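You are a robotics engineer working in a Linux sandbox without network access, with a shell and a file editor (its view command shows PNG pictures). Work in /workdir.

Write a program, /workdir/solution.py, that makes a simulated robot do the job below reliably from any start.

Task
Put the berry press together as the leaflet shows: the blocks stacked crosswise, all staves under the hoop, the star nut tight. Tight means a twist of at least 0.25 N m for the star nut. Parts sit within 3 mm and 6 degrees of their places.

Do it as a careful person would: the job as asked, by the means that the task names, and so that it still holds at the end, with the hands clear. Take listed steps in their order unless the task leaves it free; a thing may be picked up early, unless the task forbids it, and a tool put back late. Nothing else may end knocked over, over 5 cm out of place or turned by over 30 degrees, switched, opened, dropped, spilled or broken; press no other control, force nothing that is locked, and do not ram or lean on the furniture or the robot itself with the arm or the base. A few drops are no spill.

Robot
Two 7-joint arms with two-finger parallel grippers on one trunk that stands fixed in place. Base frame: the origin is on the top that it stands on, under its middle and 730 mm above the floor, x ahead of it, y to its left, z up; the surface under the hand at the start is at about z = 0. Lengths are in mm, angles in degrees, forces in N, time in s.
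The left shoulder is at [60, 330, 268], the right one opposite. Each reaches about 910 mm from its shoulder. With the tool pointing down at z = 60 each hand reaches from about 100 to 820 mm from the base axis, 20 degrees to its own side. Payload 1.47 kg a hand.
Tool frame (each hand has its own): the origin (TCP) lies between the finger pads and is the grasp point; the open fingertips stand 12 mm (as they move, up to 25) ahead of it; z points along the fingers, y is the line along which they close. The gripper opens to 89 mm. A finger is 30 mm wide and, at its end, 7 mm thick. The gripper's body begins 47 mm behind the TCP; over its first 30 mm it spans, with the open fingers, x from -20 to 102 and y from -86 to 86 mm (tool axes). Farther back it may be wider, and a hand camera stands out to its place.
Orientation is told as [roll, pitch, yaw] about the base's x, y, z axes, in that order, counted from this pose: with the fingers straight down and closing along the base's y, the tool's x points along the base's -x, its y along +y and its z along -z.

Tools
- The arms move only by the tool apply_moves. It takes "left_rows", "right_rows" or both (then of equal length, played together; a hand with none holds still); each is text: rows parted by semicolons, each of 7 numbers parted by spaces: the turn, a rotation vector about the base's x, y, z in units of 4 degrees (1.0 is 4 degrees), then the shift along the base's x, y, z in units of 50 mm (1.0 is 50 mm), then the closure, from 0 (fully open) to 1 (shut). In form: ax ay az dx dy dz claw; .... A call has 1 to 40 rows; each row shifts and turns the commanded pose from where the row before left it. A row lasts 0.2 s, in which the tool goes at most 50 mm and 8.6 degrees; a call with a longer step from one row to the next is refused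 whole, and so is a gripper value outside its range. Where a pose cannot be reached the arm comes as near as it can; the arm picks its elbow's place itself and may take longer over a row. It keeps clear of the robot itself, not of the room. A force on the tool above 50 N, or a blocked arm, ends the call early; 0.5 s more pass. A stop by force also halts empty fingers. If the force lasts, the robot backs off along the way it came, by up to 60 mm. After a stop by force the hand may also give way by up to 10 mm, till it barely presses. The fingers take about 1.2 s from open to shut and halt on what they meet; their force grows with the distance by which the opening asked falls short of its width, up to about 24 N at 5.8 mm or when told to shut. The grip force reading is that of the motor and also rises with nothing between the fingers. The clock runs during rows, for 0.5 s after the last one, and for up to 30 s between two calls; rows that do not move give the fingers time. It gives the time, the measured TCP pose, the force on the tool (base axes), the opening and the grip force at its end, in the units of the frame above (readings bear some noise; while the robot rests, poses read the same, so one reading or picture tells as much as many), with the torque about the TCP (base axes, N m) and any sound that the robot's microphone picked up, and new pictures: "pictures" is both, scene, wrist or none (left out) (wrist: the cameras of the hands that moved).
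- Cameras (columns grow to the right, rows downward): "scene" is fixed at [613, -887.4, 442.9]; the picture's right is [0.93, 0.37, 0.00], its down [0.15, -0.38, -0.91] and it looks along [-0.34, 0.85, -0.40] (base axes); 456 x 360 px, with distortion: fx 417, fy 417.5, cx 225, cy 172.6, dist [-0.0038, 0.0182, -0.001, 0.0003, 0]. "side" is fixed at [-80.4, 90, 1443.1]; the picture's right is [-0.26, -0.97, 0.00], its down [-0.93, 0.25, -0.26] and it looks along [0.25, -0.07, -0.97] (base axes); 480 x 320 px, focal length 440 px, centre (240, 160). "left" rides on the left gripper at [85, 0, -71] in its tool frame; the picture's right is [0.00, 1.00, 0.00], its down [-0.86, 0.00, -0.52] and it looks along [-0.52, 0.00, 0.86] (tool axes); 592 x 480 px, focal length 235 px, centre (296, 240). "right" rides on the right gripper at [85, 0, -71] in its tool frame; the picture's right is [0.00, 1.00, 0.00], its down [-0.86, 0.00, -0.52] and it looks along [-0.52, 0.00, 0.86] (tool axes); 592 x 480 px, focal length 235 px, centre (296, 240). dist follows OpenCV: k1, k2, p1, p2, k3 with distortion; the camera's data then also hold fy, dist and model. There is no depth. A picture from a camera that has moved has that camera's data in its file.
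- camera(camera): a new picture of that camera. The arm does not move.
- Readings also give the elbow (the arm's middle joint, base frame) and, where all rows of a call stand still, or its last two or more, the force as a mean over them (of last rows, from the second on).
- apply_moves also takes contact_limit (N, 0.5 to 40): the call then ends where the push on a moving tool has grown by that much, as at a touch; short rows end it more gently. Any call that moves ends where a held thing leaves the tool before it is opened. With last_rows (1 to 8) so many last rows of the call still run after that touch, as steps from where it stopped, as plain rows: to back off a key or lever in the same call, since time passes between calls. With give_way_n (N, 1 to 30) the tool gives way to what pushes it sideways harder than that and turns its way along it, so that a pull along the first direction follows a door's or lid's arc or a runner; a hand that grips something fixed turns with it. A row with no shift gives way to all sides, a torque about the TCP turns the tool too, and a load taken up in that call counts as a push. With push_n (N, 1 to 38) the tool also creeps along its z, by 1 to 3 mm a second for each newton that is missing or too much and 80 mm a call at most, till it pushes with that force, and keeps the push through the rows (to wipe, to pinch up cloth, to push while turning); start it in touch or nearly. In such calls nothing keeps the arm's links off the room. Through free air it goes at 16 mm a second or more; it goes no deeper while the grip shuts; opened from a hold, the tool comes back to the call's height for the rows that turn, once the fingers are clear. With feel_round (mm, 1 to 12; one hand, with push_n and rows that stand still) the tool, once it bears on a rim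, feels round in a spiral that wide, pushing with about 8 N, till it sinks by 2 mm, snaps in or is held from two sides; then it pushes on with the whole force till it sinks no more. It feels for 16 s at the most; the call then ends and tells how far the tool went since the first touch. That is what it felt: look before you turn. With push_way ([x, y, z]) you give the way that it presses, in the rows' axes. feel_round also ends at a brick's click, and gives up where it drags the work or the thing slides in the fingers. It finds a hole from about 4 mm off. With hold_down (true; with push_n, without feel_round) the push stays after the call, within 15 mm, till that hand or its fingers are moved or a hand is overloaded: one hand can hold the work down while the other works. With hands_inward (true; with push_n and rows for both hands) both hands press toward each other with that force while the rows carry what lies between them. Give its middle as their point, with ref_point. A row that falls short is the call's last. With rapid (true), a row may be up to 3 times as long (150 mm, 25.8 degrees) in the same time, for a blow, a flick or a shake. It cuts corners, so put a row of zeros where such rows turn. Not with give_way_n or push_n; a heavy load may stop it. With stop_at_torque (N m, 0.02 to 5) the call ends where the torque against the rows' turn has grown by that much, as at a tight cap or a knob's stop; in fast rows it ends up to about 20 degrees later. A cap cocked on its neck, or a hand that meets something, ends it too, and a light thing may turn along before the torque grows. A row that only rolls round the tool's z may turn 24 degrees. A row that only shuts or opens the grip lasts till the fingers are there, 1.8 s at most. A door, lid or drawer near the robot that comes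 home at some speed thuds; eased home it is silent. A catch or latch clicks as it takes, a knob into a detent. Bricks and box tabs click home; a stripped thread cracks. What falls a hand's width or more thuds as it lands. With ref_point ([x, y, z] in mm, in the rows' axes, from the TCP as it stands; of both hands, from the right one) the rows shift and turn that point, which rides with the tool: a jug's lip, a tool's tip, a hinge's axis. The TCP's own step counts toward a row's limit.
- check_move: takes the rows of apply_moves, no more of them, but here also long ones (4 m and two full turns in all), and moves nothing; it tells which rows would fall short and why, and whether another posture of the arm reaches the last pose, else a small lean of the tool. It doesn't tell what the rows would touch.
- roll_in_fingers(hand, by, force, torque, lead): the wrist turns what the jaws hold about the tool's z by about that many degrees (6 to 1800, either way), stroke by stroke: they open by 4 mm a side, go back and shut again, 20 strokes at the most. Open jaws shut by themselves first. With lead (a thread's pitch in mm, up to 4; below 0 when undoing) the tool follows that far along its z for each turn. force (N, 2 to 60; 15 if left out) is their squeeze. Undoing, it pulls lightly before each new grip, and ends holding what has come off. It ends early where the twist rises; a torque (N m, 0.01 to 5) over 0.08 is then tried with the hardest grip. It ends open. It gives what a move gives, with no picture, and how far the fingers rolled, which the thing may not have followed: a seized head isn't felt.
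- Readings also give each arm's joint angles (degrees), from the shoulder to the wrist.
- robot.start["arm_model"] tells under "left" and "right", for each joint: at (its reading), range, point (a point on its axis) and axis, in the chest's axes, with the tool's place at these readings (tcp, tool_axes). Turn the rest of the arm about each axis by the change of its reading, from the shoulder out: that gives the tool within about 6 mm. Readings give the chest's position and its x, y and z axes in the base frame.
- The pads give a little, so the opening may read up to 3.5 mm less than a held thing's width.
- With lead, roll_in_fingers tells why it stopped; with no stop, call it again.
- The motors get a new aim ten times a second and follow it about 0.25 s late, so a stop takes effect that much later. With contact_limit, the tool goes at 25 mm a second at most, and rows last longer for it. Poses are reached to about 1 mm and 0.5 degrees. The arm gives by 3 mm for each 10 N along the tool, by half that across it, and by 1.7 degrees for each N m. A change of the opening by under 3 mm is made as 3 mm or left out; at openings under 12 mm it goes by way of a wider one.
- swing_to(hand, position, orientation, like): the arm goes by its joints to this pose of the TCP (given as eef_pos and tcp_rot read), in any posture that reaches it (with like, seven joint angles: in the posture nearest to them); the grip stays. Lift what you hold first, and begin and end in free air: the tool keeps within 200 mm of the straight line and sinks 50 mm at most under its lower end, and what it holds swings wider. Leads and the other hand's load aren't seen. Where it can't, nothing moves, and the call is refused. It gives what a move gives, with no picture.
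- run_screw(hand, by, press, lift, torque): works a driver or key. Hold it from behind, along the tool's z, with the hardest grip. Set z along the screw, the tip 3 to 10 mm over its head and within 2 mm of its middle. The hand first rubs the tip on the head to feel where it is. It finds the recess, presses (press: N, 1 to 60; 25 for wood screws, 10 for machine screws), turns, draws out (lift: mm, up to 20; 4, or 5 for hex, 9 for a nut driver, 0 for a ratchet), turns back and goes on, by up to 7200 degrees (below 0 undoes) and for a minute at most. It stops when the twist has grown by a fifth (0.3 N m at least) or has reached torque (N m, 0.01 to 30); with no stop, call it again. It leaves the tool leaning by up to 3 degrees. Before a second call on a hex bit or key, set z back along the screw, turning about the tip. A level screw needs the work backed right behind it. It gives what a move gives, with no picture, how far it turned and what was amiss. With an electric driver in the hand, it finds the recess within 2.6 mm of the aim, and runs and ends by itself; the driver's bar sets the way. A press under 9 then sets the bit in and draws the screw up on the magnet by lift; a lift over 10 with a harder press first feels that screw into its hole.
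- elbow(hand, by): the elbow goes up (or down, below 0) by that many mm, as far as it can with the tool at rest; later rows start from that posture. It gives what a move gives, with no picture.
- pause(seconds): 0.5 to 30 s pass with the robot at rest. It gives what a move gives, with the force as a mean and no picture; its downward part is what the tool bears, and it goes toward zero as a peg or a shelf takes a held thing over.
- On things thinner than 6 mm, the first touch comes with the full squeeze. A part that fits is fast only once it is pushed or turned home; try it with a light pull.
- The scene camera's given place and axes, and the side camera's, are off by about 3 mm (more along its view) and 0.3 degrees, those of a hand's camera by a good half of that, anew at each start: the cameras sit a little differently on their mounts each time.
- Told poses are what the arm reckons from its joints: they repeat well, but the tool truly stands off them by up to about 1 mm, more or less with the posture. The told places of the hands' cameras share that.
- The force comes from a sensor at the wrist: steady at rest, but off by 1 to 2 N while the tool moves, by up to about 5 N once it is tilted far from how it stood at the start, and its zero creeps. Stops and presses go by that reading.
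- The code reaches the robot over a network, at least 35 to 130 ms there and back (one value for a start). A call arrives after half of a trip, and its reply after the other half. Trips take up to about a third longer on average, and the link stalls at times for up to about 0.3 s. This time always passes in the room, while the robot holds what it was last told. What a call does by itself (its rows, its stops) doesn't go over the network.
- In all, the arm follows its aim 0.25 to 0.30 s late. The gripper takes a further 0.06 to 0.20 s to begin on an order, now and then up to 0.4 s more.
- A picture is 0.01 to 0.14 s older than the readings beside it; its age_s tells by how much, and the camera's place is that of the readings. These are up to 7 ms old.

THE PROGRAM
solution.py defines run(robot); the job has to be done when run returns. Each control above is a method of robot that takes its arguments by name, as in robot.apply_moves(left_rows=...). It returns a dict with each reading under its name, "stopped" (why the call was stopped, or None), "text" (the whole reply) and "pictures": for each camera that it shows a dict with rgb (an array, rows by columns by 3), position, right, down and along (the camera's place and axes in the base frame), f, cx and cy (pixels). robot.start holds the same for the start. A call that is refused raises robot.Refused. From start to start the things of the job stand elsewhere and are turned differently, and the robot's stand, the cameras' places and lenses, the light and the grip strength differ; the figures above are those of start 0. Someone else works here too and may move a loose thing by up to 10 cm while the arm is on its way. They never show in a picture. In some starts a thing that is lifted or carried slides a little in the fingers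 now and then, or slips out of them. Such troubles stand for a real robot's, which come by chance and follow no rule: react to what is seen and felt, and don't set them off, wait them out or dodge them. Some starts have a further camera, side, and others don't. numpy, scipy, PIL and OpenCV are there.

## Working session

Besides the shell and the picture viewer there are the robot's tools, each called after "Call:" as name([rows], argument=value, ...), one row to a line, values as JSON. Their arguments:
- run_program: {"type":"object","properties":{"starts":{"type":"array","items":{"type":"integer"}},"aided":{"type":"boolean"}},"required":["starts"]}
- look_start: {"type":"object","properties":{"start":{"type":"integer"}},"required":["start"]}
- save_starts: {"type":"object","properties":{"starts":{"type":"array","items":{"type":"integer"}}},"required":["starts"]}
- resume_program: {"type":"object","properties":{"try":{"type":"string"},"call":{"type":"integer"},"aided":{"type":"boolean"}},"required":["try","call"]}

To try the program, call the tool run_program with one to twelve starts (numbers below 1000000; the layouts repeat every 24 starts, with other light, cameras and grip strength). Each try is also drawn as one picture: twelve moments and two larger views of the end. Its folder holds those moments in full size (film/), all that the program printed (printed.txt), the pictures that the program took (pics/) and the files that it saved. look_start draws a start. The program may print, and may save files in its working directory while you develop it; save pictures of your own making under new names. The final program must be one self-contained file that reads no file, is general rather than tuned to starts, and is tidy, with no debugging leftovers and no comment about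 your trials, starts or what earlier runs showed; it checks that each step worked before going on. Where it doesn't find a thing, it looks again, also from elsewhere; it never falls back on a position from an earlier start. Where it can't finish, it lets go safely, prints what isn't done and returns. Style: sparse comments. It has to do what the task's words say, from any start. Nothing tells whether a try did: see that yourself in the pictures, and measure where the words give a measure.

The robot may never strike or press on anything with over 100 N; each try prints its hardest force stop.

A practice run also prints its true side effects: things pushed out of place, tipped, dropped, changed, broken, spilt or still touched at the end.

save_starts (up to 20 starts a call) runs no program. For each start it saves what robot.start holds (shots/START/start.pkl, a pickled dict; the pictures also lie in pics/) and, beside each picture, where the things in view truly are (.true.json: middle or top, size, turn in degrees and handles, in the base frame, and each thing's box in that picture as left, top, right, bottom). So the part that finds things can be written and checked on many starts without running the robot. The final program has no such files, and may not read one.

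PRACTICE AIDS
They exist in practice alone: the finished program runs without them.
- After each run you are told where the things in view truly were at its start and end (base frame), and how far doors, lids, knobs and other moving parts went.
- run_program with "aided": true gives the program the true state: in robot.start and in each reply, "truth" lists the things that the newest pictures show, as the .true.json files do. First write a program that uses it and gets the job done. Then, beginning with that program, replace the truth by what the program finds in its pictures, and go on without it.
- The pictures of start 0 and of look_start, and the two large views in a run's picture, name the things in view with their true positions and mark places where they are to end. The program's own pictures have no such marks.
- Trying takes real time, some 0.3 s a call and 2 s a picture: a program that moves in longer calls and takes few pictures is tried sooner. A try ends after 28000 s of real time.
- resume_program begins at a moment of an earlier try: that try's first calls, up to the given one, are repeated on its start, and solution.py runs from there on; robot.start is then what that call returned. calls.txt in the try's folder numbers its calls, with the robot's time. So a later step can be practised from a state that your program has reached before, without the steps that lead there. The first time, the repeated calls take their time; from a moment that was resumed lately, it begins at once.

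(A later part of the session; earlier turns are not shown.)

```bash
cd /workdir && cat src/f_plan.py
```

```text
# ---------------------------------------------------------------- grasps

class Grasp:
    """The hand's pose in a thing's frame. A final grasp may also set the thing into the press."""

    def __init__(self, pose, width, cost=0.0, final=True):
        self.pose, self.width, self.cost, self.final = pose, width, cost, final


def pinches(anchor, closing, tilts, depth, width, cost=0.0, final=True, down=-EZ):
    """Grasps with the fingertips so deep past the anchor, leaning by each tilt."""
    for tilt in tilts:
        approach = turn(closing, tilt) @ down
        R = np.c_[np.cross(closing, approach), closing, approach]
        yield Grasp(hand_at(vec(*anchor) + depth * approach, R, width), width, cost, final)


def both_ways(*values):
    return sorted({sign * value for value in values for sign in (1, -1)})


def stave_grasps():
    yield from pinches((0, 0, 39), EY, [0], 11, 12)
    yield from pinches((0, 0, 39), EY, both_ways(12, 24), 11, 12, 2)
    for z, cost in ((28, 2), (12, 3), (40, 5)):
        yield from pinches((0, 0, z), EY, both_ways(30, 45, 60, 90), 4, 12, cost, False)
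        yield from pinches((0, 0, z), EX, both_ways(0, 15, 30, 45), 4, 31, cost, False)
        for tilt in both_ways(30, 45, 60, 90):
            above = (13.5 * np.cos(np.radians(tilt)) - 3.5) * np.sign(tilt)
            yield from pinches((0, -above, z), EX, [tilt], 0, 31, cost + 1, False)


def block_grasps():
    for depth, cost in ((3, 0), (-2, 1.5)):
        yield from pinches((0, 0, 0), EX, both_ways(0, 15, 30, 45, 60), depth, 74, cost)
        yield from pinches((0, 0, 0), EX, both_ways(75, 90), depth, 74, cost + 3, False)
        for x in both_ways(0, 12, 24):
            yield from pinches((x, 0, 0), EY, both_ways(0, 15, 30, 45), depth, 22, cost + (x / 9) ** 2, abs(x) < 20)
    for x, side in itertools.product(both_ways(0, 20), (1, -1)):
        yield from pinches((x, 0, 0), EZ, both_ways(0, 20, 40), -1, 26, 2, False, side * EY)
        yield from pinches((x, -9 * side, 0), EZ, both_ways(40), 0, 26, 6, False, side * EY)


def plate_grasps():
    for side, closing in itertools.product((1, -1), (EY, -EY)):
        yield from pinches((28 * side, 25, 10), closing, [0], 0, 48.3)
        yield from pinches((0, 25.5, 10), closing, [20 * side], 0, 50, 1, False)


def plate_shoves():
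    """A finger's corner set into the notch, or shut fingers set by the rim, each with the way that it pushes."""
    for closing, anchor in itertools.product((EY, -EY), ((0, 33.5, 29.6), (0, 37, 31.6))):
        for grasp in pinches(anchor, closing, (45, -45), 15, 54, anchor[1] / 2):
            yield grasp, 35 * EY
    for a, side, (tilt, radius) in itertools.product((25, 90, 155), (1, -1), ((0, 71), (30, 77), (45, 85))):
        for grasp in pinches(polar(radius, a, 10), polar(side, a - 90), [side * tilt], 0, 0):
            yield grasp, polar(-45, a)


def nut_grasps():
    yield from pinches((0, 0, 32), EY, [0], 0, 44)
    for closing, across, width in ((EY, EX, 44), (EX, EY, 49.5)):
        yield from pinches((0, 0, 38), closing, both_ways(20, 30, 45, 60, 90), 9, width, 2, False)
        yield from pinches((0, 0, 12), closing, both_ways(120, 135, 150, 180), 2, 26, 2, False)
        for end in (EZ, -EZ):
            yield from pinches((0, 0, 23.5), end, (0, 15), 3, NUT_HEIGHT, 4, False, across)


def spins(step):
    return [Pose(R=turn(EZ, yaw)) for yaw in range(0, 360, step)]


def flips(height):
    return [Pose(), Pose(height * EZ, turn(EY, 180))]


GRASPS = {STRAINER: [*pinches((-2.6, 0, 12), EY, [30], 0, 21), *pinches((2.6, 0, 12), EY, [-30], 0, 21, 3)],
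          DISC: [*pinches((0, 0, 2.5), EY, [0], 0, 58),
                 *pinches((-6, 0, 7), EY, [20], 0, 58, 3), *pinches((6, 0, 7), EY, [-20], 0, 58, 3)],
          HOOP: [*pinches((0, 66, 2), EY, [0], 0, 23), *pinches((0, 66, 2), -EY, [0], 0, 23)],
          PLATE: [*plate_grasps()], BLOCK: [*block_grasps()], STAVE: [*stave_grasps()], NUT: [*nut_grasps()]}
SHOVES = {PLATE: [*plate_shoves()]}
DRAGS = {PLATE: [*pinches((0, 32, 19), EX, [0], 0, 0), *pinches((0, 32, 19), -EX, [0], 0, 0)]}
ROUND = (STRAINER, DISC, HOOP, NUT)
SPINS = {STRAINER: spins(15), PLATE: spins(360), BLOCK: spins(180), DISC: spins(15),
         STAVE: spins(180), HOOP: spins(12), NUT: spins(60)}
FLIPS = {PLATE: flips(16), BLOCK: flips(0), DISC: flips(10), STAVE: flips(0)}


def twins(thing):
    """All the poses in which the thing looks as it does."""
    return [thing.pose @ flip @ spin for flip in FLIPS.get(thing.shape, [Pose()]) for spin in SPINS[thing.shape]]


def misfit(thing, seat):
    """How far the thing is from a seat, in mm and in degrees."""
    pose = min(twins(thing), key=lambda twin: twin.gap(seat)[1])
    distance = norm(pose(thing.shape.middle) - seat(thing.shape.middle))
    return distance, angle(pose.R[:, 2], seat.R[:, 2]) if thing.shape in ROUND else pose.gap(seat)[1]


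# ---------------------------------------------------------------- planning

NEAR, CRUISE = 50.0, 168.0
STEEPEST, STEEPEST_IN_PRESS = 63.0, 35.0


def backed_off(hand, by=NEAR):
    """The hand drawn back as steeply as the thing between its fingers allows."""
    return hand.shifted(by * unit(EZ - hand.R[:, 1] * hand.R[2, 1]))


def raised(hand, carried=np.empty((0, 3))):
    """The hand lifted until it, and the points that it carries, pass over everything on the mat."""
    lowest = hand(np.r_[hand_corners(20).reshape(-1, 3), carried])[:, 2].min()
    return hand.shifted(EZ * max(0, CRUISE - lowest))


def hand_gap(points, hand, opening, offsets=np.zeros((1, 3))):
    """The least distance between the points and the hand, when that is shifted by each of the offsets."""
    middles, halves = hand_boxes(opening)
    points = points[norm(points[:, :2] - hand(vec(20, 0, -70))[:2]) < 170]
    local = hand.local(points - offsets[:, None]).reshape(-1, 3)
    low, high = (middles - halves).min(0) - 30, (middles + halves).max(0) + 30
    local = local[((local > low) & (local < high)).all(1)].astype(np.float32)
    gaps = [30.0]
    for middle, half in zip(middles.astype(np.float32), halves.astype(np.float32)):
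        near = local[np.abs(local[:, 2] - middle[2]) < half[2] + min(gaps)]
        gaps.append(box_distance(near - middle, half).min(initial=30))
    return min(gaps)


def steepest(pose):
    return STEEPEST_IN_PRESS if isinstance(pose, Goal) else STEEPEST


def crowding(gap, margin):
    return 25 * max(0, 1 - gap / (6 + 2 * margin)) ** 2


class Way:
    """A way down to a hand pose that has been checked for room."""

    def __init__(self, pose, grasp, cost):
        self.pose, self.grasp, self.cost = pose, grasp, cost
        self.hand = pose @ grasp.pose
        self.opening = self.gap = self.top = self.joints = None


class Move:
    def __init__(self, arm, thing, pick, put):
        self.arm, self.thing, self.pick, self.put = arm, thing, pick, put
        self.cost = pick.cost + pick.grasp.cost + put.cost


class Shove:
    def __init__(self, arm, thing, pick, by):
        self.arm, self.thing, self.pick, self.by = arm, thing, pick, by


class Drag:
    def __init__(self, arm, thing, pick, goal):
        self.arm, self.thing, self.pick, self.goal = arm, thing, pick, goal


class Space:
    """What one arm has to keep clear of."""

    def __init__(self, arm, points, scene):
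        self.arm, self.points, self.scene = arm, points, scene

    def tall(self):
        return cKDTree(self.points[self.points[:, 2] > 100])

    def ground_gap(self, hand, width):
        tip = reach(width)
        rounded = (-15, 4), (-12, 0), (0, 0), (12, 0), (15, 4)
        ends = [(x, side * (width / 2 + 3), tip - back) for x, back in rounded for side in (-1, 1)]
        points = hand(np.r_[ends, hand_corners(width)[2:].reshape(-1, 3)])
        return (points[:, 2] - self.scene.ground(points)).min()

    def gap(self, hand, width, opening):
        """The room round the open hand on its way down, and round the fingers as they close."""
        near = backed_off(hand)
        rise = np.arange(0, raised(near).t[2] - near.t[2] + 25, 25)
        offsets = np.r_[np.linspace(0, near.t - hand.t, 4, endpoint=False), near.t - hand.t + np.outer(rise, EZ)]
        return min(hand_gap(self.points, hand, opening, offsets), hand_gap(self.points, hand, width))

    def gap_along(self, path):
        """The least room round the hand and its load on a straight way through these poses."""
        steps = [a.toward(b, share) for a, b in zip(path, path[1:]) for share in np.linspace(0.1, 1, 10)]
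        load = cKDTree(self.points).query([step(self.arm.carried) for step in steps], distance_upper_bound=30)[0]
        return min(load.min(), *(hand_gap(self.points, step, self.arm.opening) for step in steps))

    def link_gap(self, joints):
        return self.tall.query(links(self.arm.chain.forward(joints)[2])[:, -8:])[0].min(1) - LINK_RADIUS

    def ways(self, poses, grasp, shape):
        """Those ways to these poses of a thing in which the hand points down enough."""
        ways = []
        for pose in poses:
            R = pose.R @ grasp.pose.R
            tilt = angle(R[:, 2], -EZ)
            if tilt < steepest(pose) and abs(R[2, 1]) < 0.45:
                way = Way(pose, grasp, tilt / 15 + (tilt / 50) ** 4 + 3 * max(0, -R[2, 0]) + 10 * abs(R[2, 1]))
                if self.ground_gap(way.hand, grasp.width) > 1.2 and not self.arm.shuns(way.hand):
                    way.top = raised(backed_off(way.hand), grasp.pose.local(shape.skin))
                    ways.append(way)
        return ways

    def within_reach(self, ways):
        if not ways:
            return []
        high, high_ok = self.arm.chain.solve([way.top for way in ways])
        low, low_ok = self.arm.chain.solve([way.hand for way in ways], high, 0)
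        gaps = self.link_gap(low)
        for way, joints, strain, gap in zip(ways, high, np.maximum(strains(high), strains(low)), gaps):
            from_column = norm((way.hand.t - self.arm.chain.points[0])[:2])
            way.joints = joints
            way.cost += strain + crowding(gap, 6) + 0.7 * max(0, 130 - from_column)
        ok = high_ok & low_ok & (gaps > 0) & (np.abs(high - low).max(1) < 70) & (low[:, 3] < 171)
        return sorted(itertools.compress(ways, ok), key=lambda way: way.cost)

    def clear(self, way, widenings, margin):
        """Chooses how far to open the fingers and adds the cost of that; false if there is no room."""
        best = np.inf
        for extra, cost in widenings:
            if cost < best:
                opening = min(FULL_OPENING, way.grasp.width + extra)
                gap = self.gap(way.hand, way.grasp.width, opening)
                if gap >= margin and cost + crowding(gap, margin) < best:
                    best, way.opening, way.gap = cost + crowding(gap, margin), opening, gap
        way.cost += best
        return np.isfinite(best)


def strains(joints):
    """A cost for postures near a joint's end, at full stretch or with the wrist straight."""
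    q = np.abs(joints)
    excess = np.c_[(q[:, 6] - 120) / 25, (q[:, 4] - 100) / 30, (q[:, 3] - 158) / 5,
                   (60 - q[:, 3]) / 12, (30 - joints[:, 5]) / 10]
    return np.sum(np.maximum(excess, 0) ** 2, 1) + q[:, 6] / 180 + q[:, 0] / 90


PICK_WIDENINGS = ((22, 0), (15, 1), (9, 5))
PUT_WIDENINGS = ((12, 0), (7, 1))


def best_put(space, shape, grasp, goals, margin):
    best = None
    for way in space.within_reach(space.ways(goals, grasp, shape)):
        if best and way.cost > best.cost - 1:
            break
        if space.clear(way, PUT_WIDENINGS, margin) and (not best or way.cost < best.cost):
            best = way
    return best


def best_move(space, thing, goals, grasps, margin, put_margin, limit):
    """The cheapest way for this arm to take the thing to one of the goals, if there is one under the limit."""
    poses, best, puts = twins(thing), None, {}
    grasps = [grasp for grasp in grasps
              if any((goal.R @ grasp.pose.R)[2, 2] < -np.cos(np.radians(steepest(goal))) for goal in goals)]
    picks = [way for grasp in grasps for way in space.ways(poses, grasp, thing.shape)]
    for pick in sorted(space.within_reach(picks), key=lambda way: way.cost + way.grasp.cost):
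        grasp = pick.grasp
        if pick.cost + grasp.cost + min((put.cost for put in puts.values() if put), default=0) > limit:
            break
        if puts.get(grasp, True) and space.clear(pick, PICK_WIDENINGS, margin) and pick.cost + grasp.cost < limit:
            if grasp not in puts:
                puts[grasp] = best_put(space, thing.shape, grasp, goals, put_margin)
            if puts[grasp] and pick.cost + grasp.cost + puts[grasp].cost < limit:
                best = Move(space.arm, thing, pick, puts[grasp])
                limit = best.cost - 0.5
    return best


def lying(R):
    """The nearest turn in which one of the thing's axes is upright."""
    k = np.abs(R[2]).argmax()
    axis = R[:, k] * np.sign(R[2, k])
    return turn(np.cross(axis, EZ), angle(axis, EZ)) @ R


def upright(thing):
    return max(twin.R[2, 2] for twin in twins(thing)) > 0.9


def resting(shape, spot, R):
    """The poses in which a shape that is turned by R, and then about the vertical, rests on a spot."""
    lift = spot - R @ shape.middle
    lift[2] = spot[2] - (shape.skin @ R[2]).min()
    return [Pose(lift, R).turned(turn(EZ, yaw), spot) for yaw in range(0, 360, 30)]


class Planner:
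    """Chooses the next thing to carry, and how."""

    def __init__(self, arms, scene):
        self.arms, self.scene = arms, scene

    def space(self, arm, without=(), self_gap=SELF_GAP):
        other, = (a for a in self.arms if a is not arm)
        skins = [thing.skin for thing in self.scene.things if thing not in without]
        return Space(arm, np.concatenate(skins + [other.home_skin(self_gap)]), self.scene)

    def spots(self, thing):
        """Free places on the mat, the roomiest and nearest first."""
        grid = self.scene.mat.pose(vec(*itertools.product(range(-120, 131, 10), range(-380, 381, 10), [MAT])))
        others = [t for t in self.scene.things if t is not thing and t.shape is not UNDERLAY]
        taken = np.concatenate([t.skin for t in others] + [[t.middle for t in others]])
        room = cKDTree(taken[:, :2]).query(grid[:, :2])[0] - np.abs(thing.shape.skin[:, :2]).max()
        liking = np.minimum(room, 65) - norm(grid - thing.middle) / 40
        liking[room < 10] = -np.inf
        spots = []
        while len(spots) < 6 and np.isfinite(liking.max()):
            spots.append(grid[liking.argmax()])
            liking[norm(grid - spots[-1]) < 100] = -np.inf
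        return spots

    def covering(self, thing, without=()):
        """The loose things that lie over this one."""
        points = thing.pose(thing.shape.core)
        return [other for other in self.scene.parts if other is not thing and other not in without
                and hidden(points + 300 * EZ, points, [other]).any()]

    def cheapest(self, things, goals, grasps, margins, without=()):
        best = None
        for thing in things:
            if self.covering(thing, without):
                continue
            for arm in sorted(self.arms, key=lambda arm: -arm.side * thing.middle[1]):
                space = self.space(arm, [thing, *without])
                best = best_move(space, thing, goals, grasps, *margins, best.cost - 0.5 if best else np.inf) or best
            if best and best.cost < 7:
                break
        return best

    def to_seat(self, things, goals, margin, without=()):
        grasps = [grasp for grasp in GRASPS[things[0].shape] if grasp.final]
        return self.cheapest(things, goals, grasps, (margin, 0.3), without)

    def aside(self, thing, margin, turns, goals=(), without=()):
        """A move to a free place; with goals, to one from which the thing can go on toward them."""
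        for R in turns:
            for spot in self.spots(thing):
                poses = resting(thing.shape, spot, R)
                for _ in range(3):
                    move = self.cheapest([thing], poses, GRASPS[thing.shape], (margin, 3), without)
                    if not move:
                        break
                    if not goals or self.goes_on(thing, move.put.pose, goals, without):
                        return move
                    poses = [pose for pose in poses if pose.gap(move.put.pose)[1] > 40]
        return None

    def goes_on(self, thing, pose, goals, without):
        real, thing.pose = thing.pose, pose
        if upright(thing):
            move = self.to_seat([thing], goals, 3, without)
        else:
            move = self.aside(thing, 3, [np.eye(3)], (), without)
        thing.pose = real
        return move and move.cost < 25

    @staticmethod
    def turns(thing):
        """The ways to put the thing down: upright, as it lies, or halfway round if it is upside down."""
        R = lying(thing.pose.R)
        if upright(thing):
            return [np.eye(3)]
        return [np.eye(3), turn(EX, 90) if R[2, 2] < -0.9 else R]

    def next_move(self, things, goals, margin):
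        """A move to a seat, or else one that makes it possible."""
        move = self.to_seat(things, goals, margin)
        if move and move.cost < 16:
            return move
        for thing in sorted(things, key=lambda thing: -thing.skin[:, 2].max()):
            if not upright(thing) and thing.moves < 6:
                turning = self.aside(thing, margin, [np.eye(3)], goals)
                if turning and (not move or turning.cost < move.cost):
                    return turning
        for thing in things:
            move = move or thing.moves < 6 and (self.make_room(thing, goals, margin) or self.shove(thing, margin))
        return move

    def shove(self, thing, margin):
        """A push along the ground that frees a thing which cannot be taken where it lies."""
        shoves = []
        for arm, (grasp, by) in itertools.product(self.arms, SHOVES.get(thing.shape, ()) if upright(thing) else ()):
            space = self.space(arm, [thing])
            for way in space.within_reach(space.ways(twins(thing), grasp, thing.shape)):
                step = way.pose.R @ by * (1, 1, 0)
                way.opening, way.gap = grasp.width, space.gap(way.hand, grasp.width, grasp.width)
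                free = cKDTree(space.points[space.points[:, 2] > MAT + 1]).query(thing.skin + step)[0].min()
                if min(way.gap, free - 3, space.gap(way.hand.shifted(step), grasp.width, grasp.width)) >= margin:
                    way.cost += grasp.cost + crowding(way.gap, margin)
                    shoves.append(Shove(arm, thing, way, step))
        return min(shoves, key=lambda shove: shove.pick.cost, default=None)

    def make_room(self, thing, goals, margin, depth=2):
        """A move that puts the thing aside, or one of those that stand in the way of that."""
        move = self.aside(thing, margin, self.turns(thing), goals)
        if move or not depth:
            return move
        neighbours = sorted((t for t in self.scene.parts if t is not thing and not t.seat and t.moves < 4),
                            key=lambda t: norm(t.middle - thing.middle))[:5]
        for without in [[t] for t in neighbours] + [neighbours + self.covering(thing)]:
            wanted = goals and self.to_seat([thing], goals, margin, without)
            wanted = wanted or self.aside(thing, margin, self.turns(thing), (), without)
            for blocker in self.blockers(wanted, margin) if wanted else ():
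                move = self.make_room(blocker, (), margin, depth - 1)
                if move:
                    return move
        return None

    def blockers(self, move, margin):
        def in_the_way(thing):
            space = Space(move.arm, thing.skin, self.scene)
            return any(space.gap(way.hand, way.grasp.width, way.opening) < margin + 3 for way in (move.pick, move.put))

        loose = [thing for thing in self.scene.parts if thing is not move.thing and not thing.seat]
        return self.covering(move.thing) + [thing for thing in loose if in_the_way(thing)]

    def clear_press(self, intruders, stage, margin):
        """A move that takes a stray part in the press to its seat, or out."""
        goals = self.scene.goals(stage)
        for thing in intruders:
            move = thing.shape is stage.shape and (
                self.drag(thing, goals, margin) or len(intruders) == 1 and self.to_seat([thing], goals, margin))
            move = move or self.aside(thing, margin, self.turns(thing))
            if move:
                return move
        return None

    def drag(self, thing, goals, margin):
        """A move that slides a part, which lies flat at the height of its seats, into the nearest of them."""
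        pose, goal = min(itertools.product(twins(thing), goals), key=lambda pair: pair[0].gap(pair[1])[1])
        level = flat(*pose.t[:2], goal.t[2] - goal.stage.drop, heading(pose.R[:, 0]))
        if np.greater(level.gap(pose), (3.5, 5)).any() or self.covering(thing):
            return None
        drags = []
        for arm, grasp in itertools.product(self.arms, DRAGS.get(thing.shape, ())):
            space = self.space(arm, [thing])
            drags += [Drag(arm, thing, way, goal) for way in space.within_reach(space.ways([level], grasp, thing.shape))
                      if space.clear(way, [(0, 0)], margin - 2)]
        return min(drags, key=lambda drag: drag.pick.cost, default=None)

    def put_down(self, arm, goals):
        """A way to put the load down as it now sits in the fingers: at a goal, or aside, or back where it lay."""
        thing, space, taken = arm.load, self.space(arm, [arm.load]), arm.taken
        grasp, hanging = Grasp(arm.hold.inv(), arm.width + 1), taken.hand @ arm.hold
        stances = (np.eye(3), 0), (lying(hanging.R), 0), (hanging.R, 6)
        places = [resting(thing.shape, spot + lift * EZ, R) for R, lift in stances for spot in self.spots(thing)]
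        for poses in [goals] + places:
            way = best_put(space, thing.shape, grasp, poses, 0.3)
            if way:
                return way
        way = Way(hanging, grasp, 0)
        way.opening, way.top, way.joints = taken.opening, taken.top, taken.joints
        return way
```

```bash
cd /workdir && cat src/a_base.py src/b_arm.py
```

```text
"""Assembles the berry press as its leaflet shows, guided by the hand cameras and the wrist force."""
import collections
import contextlib
import functools
import itertools

import cv2
import numpy as np
from scipy.sparse.csgraph import dijkstra
from scipy.spatial import cKDTree
from scipy.spatial.transform import Rotation

HANDS = ('left', 'right')
EX, EY, EZ = np.eye(3)
DOWN = np.diag([-1.0, 1.0, -1.0])


class Trouble(Exception):
    """A step did not work out."""


class Lost(Trouble):
    """Things are not where, or as, they were thought to be."""

    def __init__(self, things):
        names = ', '.join(thing.shape.name for thing in things)
        super().__init__(f'could not make out or take hold of: {names or "a part"}')
        self.things = things


# ---------------------------------------------------------------- geometry

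def vec(*values):
    return np.array(values, float)


def norm(v):
    return np.linalg.norm(v, axis=-1)


def unit(v):
    return v / (norm(v)[..., None] + 1e-12)


def turn(axis, degrees):
    return Rotation.from_rotvec(unit(np.asarray(axis, float)) * np.radians(degrees)).as_matrix()


def rotvec(R):
    return Rotation.from_matrix(R).as_rotvec(degrees=True)


def from_rotvec(degrees):
    return Rotation.from_rotvec(degrees, degrees=True).as_matrix()


def angle(a, b):
    return np.degrees(np.arccos(np.clip(unit(a) @ unit(b), -1, 1)))


def heading(v):
    return np.degrees(np.arctan2(v[1], v[0]))


def polar(radius, degrees, z=0.0):
    a = np.radians(degrees)
    return np.stack(np.broadcast_arrays(radius * np.cos(a), radius * np.sin(a), z), -1)


class Pose:
    def __init__(self, t=(0, 0, 0), R=np.eye(3)):
        self.t = np.array(t, float)
        self.R = np.array(R, float)

    def __call__(self, points):
        return np.asarray(points, float) @ self.R.T + self.t

    def __matmul__(self, other):
        return Pose(self(other.t), self.R @ other.R)

    def local(self, points):
        return (np.asarray(points, float) - self.t) @ self.R

    def inv(self):
        return Pose(-self.t @ self.R, self.R.T)

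    def shifted(self, by):
        return Pose(self.t + by, self.R)

    def turned(self, R, about):
        return Pose(about + R @ (self.t - about), R @ self.R)

    def toward(self, other, share):
        step = from_rotvec(rotvec(other.R @ self.R.T) * share)
        return Pose(self.t + (other.t - self.t) * share, step @ self.R)

    def gap(self, other):
        return norm(other.t - self.t), norm(rotvec(other.R @ self.R.T))


def flat(x, y, z, yaw=0.0):
    return Pose((x, y, z), turn(EZ, yaw))


def hand_down(yaw, pitch=0.0):
    return turn(EZ, yaw) @ turn(EY, pitch) @ DOWN


def box_distance(points, half):
    d = np.abs(points) - half
    return norm(np.maximum(d, 0)) + np.minimum(d.max(-1), 0)
# ---------------------------------------------------------------- arms

FULL_OPENING = 89.0
LINK_RADIUS, SELF_GAP = 55.0, 58.0
SPHERE = np.concatenate([polar(np.cos(a), np.arange(0, 360, 24), np.sin(a)) for a in np.linspace(-1.2, 1.2, 7)])
CAMERA = vec(85, 0, -71)


def reach(opening):
    """How far the fingertips stand ahead of the TCP."""
    return np.sqrt(55.0 ** 2 - (opening / 2 - 9) ** 2) - 30


def hand_at(tip, R, opening):
    return Pose(tip - R[:, 2] * reach(opening), R)


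class Chain:
    """Kinematics of one arm, for many postures at once."""

    def __init__(self, start, name):
        model = start['arm_model'][name]
        chest = Pose(start['chest position'], np.transpose(start['chest axes']))
        self.home = vec(*model['at'])
        self.limits = np.array(model['range'], float)
        self.points = chest(model['point'])
        self.axes = unit(np.array(model['axis'], float) @ chest.R.T)
        self.skew = np.cross(np.eye(3), self.axes[:, None, :])
        tool_axes = Rotation.from_matrix(chest.R @ np.transpose(model['tool_axes'])).as_matrix()
        self.tool = Pose(chest(model['tcp']), tool_axes)

    def forward(self, joints):
        a = np.radians(joints - self.home)[..., None, None]
        turns = np.eye(3) + np.sin(a) * self.skew + (1 - np.cos(a)) * (self.skew @ self.skew)
        R, t = np.tile(np.eye(3), (len(joints), 1, 1)), np.zeros((len(joints), 3))
        points, axes = np.empty((2, len(joints), 7, 3))
        for i in range(7):
            points[:, i], axes[:, i] = R @ self.points[i] + t, R @ self.axes[i]
            R = R @ turns[:, i]
            t = points[:, i] - R @ self.points[i]
        return R @ self.tool.t + t, R @ self.tool.R, points, axes

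    def pose(self, joints):
        t, R, _, _ = self.forward(joints[None])
        return Pose(t[0], R[0])

    def solve(self, poses, seed=None, margin=4.0):
        """Elbow-up postures for these tool poses, a margin off the joints' ends, and whether each is reached."""
        goal_t, goal_R = np.array([p.t for p in poses]), np.array([p.R for p in poses])
        if seed is None:
            joints = np.tile(vec(0, -10, 0, 115, 0, 70, 0), (len(poses), 1))
            to_wrist = goal_t - 200 * goal_R[:, :, 2] - self.points[0]
            for i, wanted in ((0, to_wrist), (6, goal_R[:, :, 0] + 0.5 * goal_R[:, :, 2])):
                t, R, _, axes = self.forward(joints)
                now = R[:, :, 0] if i else t - self.points[0]
                joints[:, i] += np.sign(axes[:, i, 2]) * (heading(wanted.T) - heading(now.T))
                joints[:, i] = (joints[:, i] + 180) % 360 - 180
        else:
            joints = np.broadcast_to(seed, (len(poses), 7)).astype(float)
        for step in range(40):
            t, R, points, axes = self.forward(joints)
            error = np.c_[(goal_t - t) / 300, np.radians(rotvec(goal_R @ R.transpose(0, 2, 1)))]
            J = np.concatenate([np.cross(axes, t[:, None] - points) / 300, axes], 2)
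            unwinding = joints[:, 6:] * np.sum(J[:, 6] * error, 1, keepdims=True) < 0
            J[:, 6] *= unwinding | (np.abs(joints[:, 6:]) < self.limits[6, 1] - margin - 1)
            inverse = J @ np.linalg.inv(J.transpose(0, 2, 1) @ J + 3e-4 * np.eye(6))
            change = np.degrees(inverse @ error[..., None])
            if seed is None and step < 25:
                wish = -joints * vec(0, 0, 0.5, 0, 0.1, 0, 0)
                change += (np.eye(7) - inverse @ J.transpose(0, 2, 1)) @ wish[..., None]
            size = np.abs(change).max(1)
            joints += change[..., 0] * np.minimum(1, 20 / (size + 1e-9))
            joints = np.clip(joints, self.limits[:, 0] + margin, self.limits[:, 1] - margin)
            if size.max() < 0.02:
                break
        return joints, norm(error) < 0.004


def links(points):
    """Middles of the balls that fill an arm, from the shoulder out."""
    joints = points[:, [1, 2, 3, 5, 6]]
    return np.hstack([np.linspace(joints[:, k], joints[:, k + 1], n, axis=1) for k, n in enumerate((8, 2, 9, 3))])


class Arm:
    def __init__(self, robot, name):
        self.robot, self.name = robot, name
        self.side = 1 if name == 'left' else -1
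        self.chain, self.mount = Chain(robot.start, name), Mount()
        self.claw, self.width = 0.0, 0.0
        self.load = self.hold = self.taken = None
        self.shunned = []
        self.home = Pose((270, 470 * self.side, 350), hand_down(-80 * self.side))
        self.home_joints = self.chain.solve([self.home])[0][0]
        _, _, points, axes = self.chain.forward(self.home_joints[None])
        shoulder = points[0, 0] - np.r_[np.outer((40, 80, 120), EZ), 50 * self.side * axes[:, 1]]
        self.home_balls = np.r_[links(points)[0], shoulder]
        self.read(robot.start)
        self.aim = self.pose

    def home_skin(self, gap):
        """Points that stand off the parked arm by a gap."""
        balls = self.home_balls[:, None] + (LINK_RADIUS + gap) * SPHERE
        return np.r_[balls.reshape(-1, 3), self.home(hand_corners(FULL_OPENING).reshape(-1, 3))]

    def read(self, reply):
        def value(key):
            return np.array(reply[f'{self.name}_{key}'], float)

        turned = Rotation.from_euler('xyz', value('tcp_rot'), degrees=True).as_matrix()
        self.pose = Pose(value('eef_pos'), turned @ DOWN)
        self.joints, self.opening = value('joint angles'), float(value('opening'))
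        self.force, self.stopped = value('wrist_force'), reply.get('stopped')
        if self.load:
            self.load.pose = self.pose @ self.hold
        return reply

    @property
    def carried(self):
        return self.hold(self.load.shape.skin) if self.load else np.empty((0, 3))

    @property
    def empty(self):
        return self.opening < self.width - 5

    @contextlib.contextmanager
    def trying(self, hand):
        """A hand pose that leads to trouble is not planned again."""
        try:
            yield
        except Trouble:
            if not (self.load and self.empty):
                self.shunned.append(hand)
            raise

    def shuns(self, hand):
        return any(np.less(hand.gap(bad), (11, 20)).all() for bad in self.shunned)

    def rows(self, poses):
        steps = [np.r_[rotvec(b.R @ a.R.T) / 4, (b.t - a.t) / 50, self.claw] for a, b in zip(poses, poses[1:])]
        return {f'{self.name}_rows': ';'.join(' '.join(f'{v:.5f}' for v in step) for step in steps)}

    def steps(self, path, pace):
        """The poses on a straight way through those of the path, so many mm apart."""
        poses = [self.aim]
        for goal, step in zip(path, np.broadcast_to(pace, len(path))):
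            start = poses[-1]
            distance, degrees = start.gap(goal)
            count = int(max(1, np.ceil(distance / step), np.ceil(degrees / min(8, 1 + step / 4))))
            poses += [start.toward(goal, (k + 1) / count) for k in range(count)]
        return poses

    def move(self, *path, pace=30.0, rest=0, **options):
        """Goes along the path, at so many mm a row; true if nothing stopped the arm."""
        poses = self.steps(path, pace)
        poses += poses[-1:] * rest
        for first in range(0, len(poses) - 1, 40):
            part = poses[first:first + 41]
            self.read(self.robot.apply_moves(**self.rows(part), **options))
            self.aim = self.pose if 'push_n' in options else part[-1]
            if self.stopped:
                passed = [a.toward(b, share) for a, b in zip(part, part[1:]) for share in np.linspace(0, 1, 11)]
                nearest = min(passed, key=lambda pose: sum(pose.gap(self.pose)))
                self.aim = nearest if nearest.gap(self.pose)[0] < 4 else self.pose
                return False
        return True

    def shift(self, by, **options):
        return self.move(self.aim.shifted(by), **options)

    def go(self, *path, **options):
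        """A move through free air that has to arrive."""
        if not self.move(*path, **options) or max(self.pose.gap(path[-1])) > 3:
            self.aim = self.pose
            raise Trouble(f'the {self.name} hand did not get through')

    def reaches(self, *path, pace=30.0):
        return 'every row is in reach' in self.robot.check_move(**self.rows(self.steps(path, pace)[:41]))['text']

    def set_opening(self, opening):
        """The fingers go there with the next move."""
        self.claw = float(np.clip(1 - opening / FULL_OPENING, 0, 1))

    def grip(self, opening):
        self.set_opening(opening)
        self.move(rest=1)

    def swing(self, pose, joints):
        angles = Rotation.from_matrix(pose.R @ DOWN).as_euler('xyz', degrees=True)
        try:
            self.read(self.robot.swing_to(hand=self.name, position=pose.t.tolist(), orientation=angles.tolist(),
                                          like=joints.tolist()))
        except self.robot.Refused:
            return False
        self.aim = pose
        if self.stopped or max(self.pose.gap(pose)) > 4:
            self.aim = self.pose
            raise Trouble(f'the {self.name} arm was stopped on its way')
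        return True

    def roll(self, by, **options):
        self.read(self.robot.roll_in_fingers(hand=self.name, by=by, force=20, **options))
        self.aim = self.pose
        self.set_opening(self.opening)

    def look(self):
        picture = self.robot.camera(camera=self.name)['pictures'][self.name]
        return View(picture, self.mount, self.pose, self.opening)
```

```bash
cd /workdir && cat t_final.py && ls runs | tail -30 && python t_final.py $(ls runs | grep -E '^05[3-6]_') 2>&1 | cut -c1-220 | tail -50
```

```text
import sys,glob,pickle,re,numpy as np,dev
NOM={'half pressing plate':[(314.3,-75),(365.7,-75)],'press block':[(340,-96),(340,-54),(319,-75),(361,-75)],'red thrust disc':[(340,-75)],'round strainer':[(340,-75)]}
for run in sys.argv[1:]:
    i=int(run.split('start')[1]); off=dev.off(i)[:2]; fs=sorted(glob.glob(f'runs/{run}/ov/*.view'))
    if 'END undone []' not in open(f'runs/{run}/log.txt').read() and 'nut engaged' not in open(f'runs/{run}/log.txt').read(): continue
    got={}
    for f in fs[::-1][:12]:
        tr=pickle.load(open(f,'rb'))['truth'] or []
        for k in tr:
            if k['name'] in NOM:
                d=np.array(k['centre'][:2])-off-np.array(NOM[k['name']]); j=np.linalg.norm(d,axis=1).argmin()
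                if np.linalg.norm(d[j])<12: got.setdefault((k['name'],j),(np.linalg.norm(d[j]),d[j],(k['yaw']+45)%90-45))
    if not got: continue
    print(run,len(got),' '.join('%s%d %.1f%s'%(n.split()[-1][:2],j,e,'' if e<2 and (abs(y)<3 or n[0]=='r') else '!%s y%d'%(d.round(1),y)) for (n,j),(e,d,y) in sorted(got.items(),key=lambda x:x[0])))
054_start126
054_start127
054_start129
054_start130
054_start133
055_start114
055_start116
055_start150
055_start153
055_start154
055_start159
055_start160
055_start161
055_start163
055_start167
055_start177
055_start178
056_start128
056_start136
056_start137
056_start139
056_start141
056_start142
056_start143
056_start146
056_start148
056_start198
056_start201
056_start202
057_start141
Traceback (most recent call last):
  File "/workdir/t_final.py", line 5, in <module>
    if 'END undone []' not in open(f'runs/{run}/log.txt').read() and 'nut engaged' not in open(f'runs/{run}/log.txt').read(): continue
                              ~~~~^^^^^^^^^^^^^^^^^^^^^^^
FileNotFoundError: [Errno 2] No such file or directory: 'runs/053_start0/log.txt'
```

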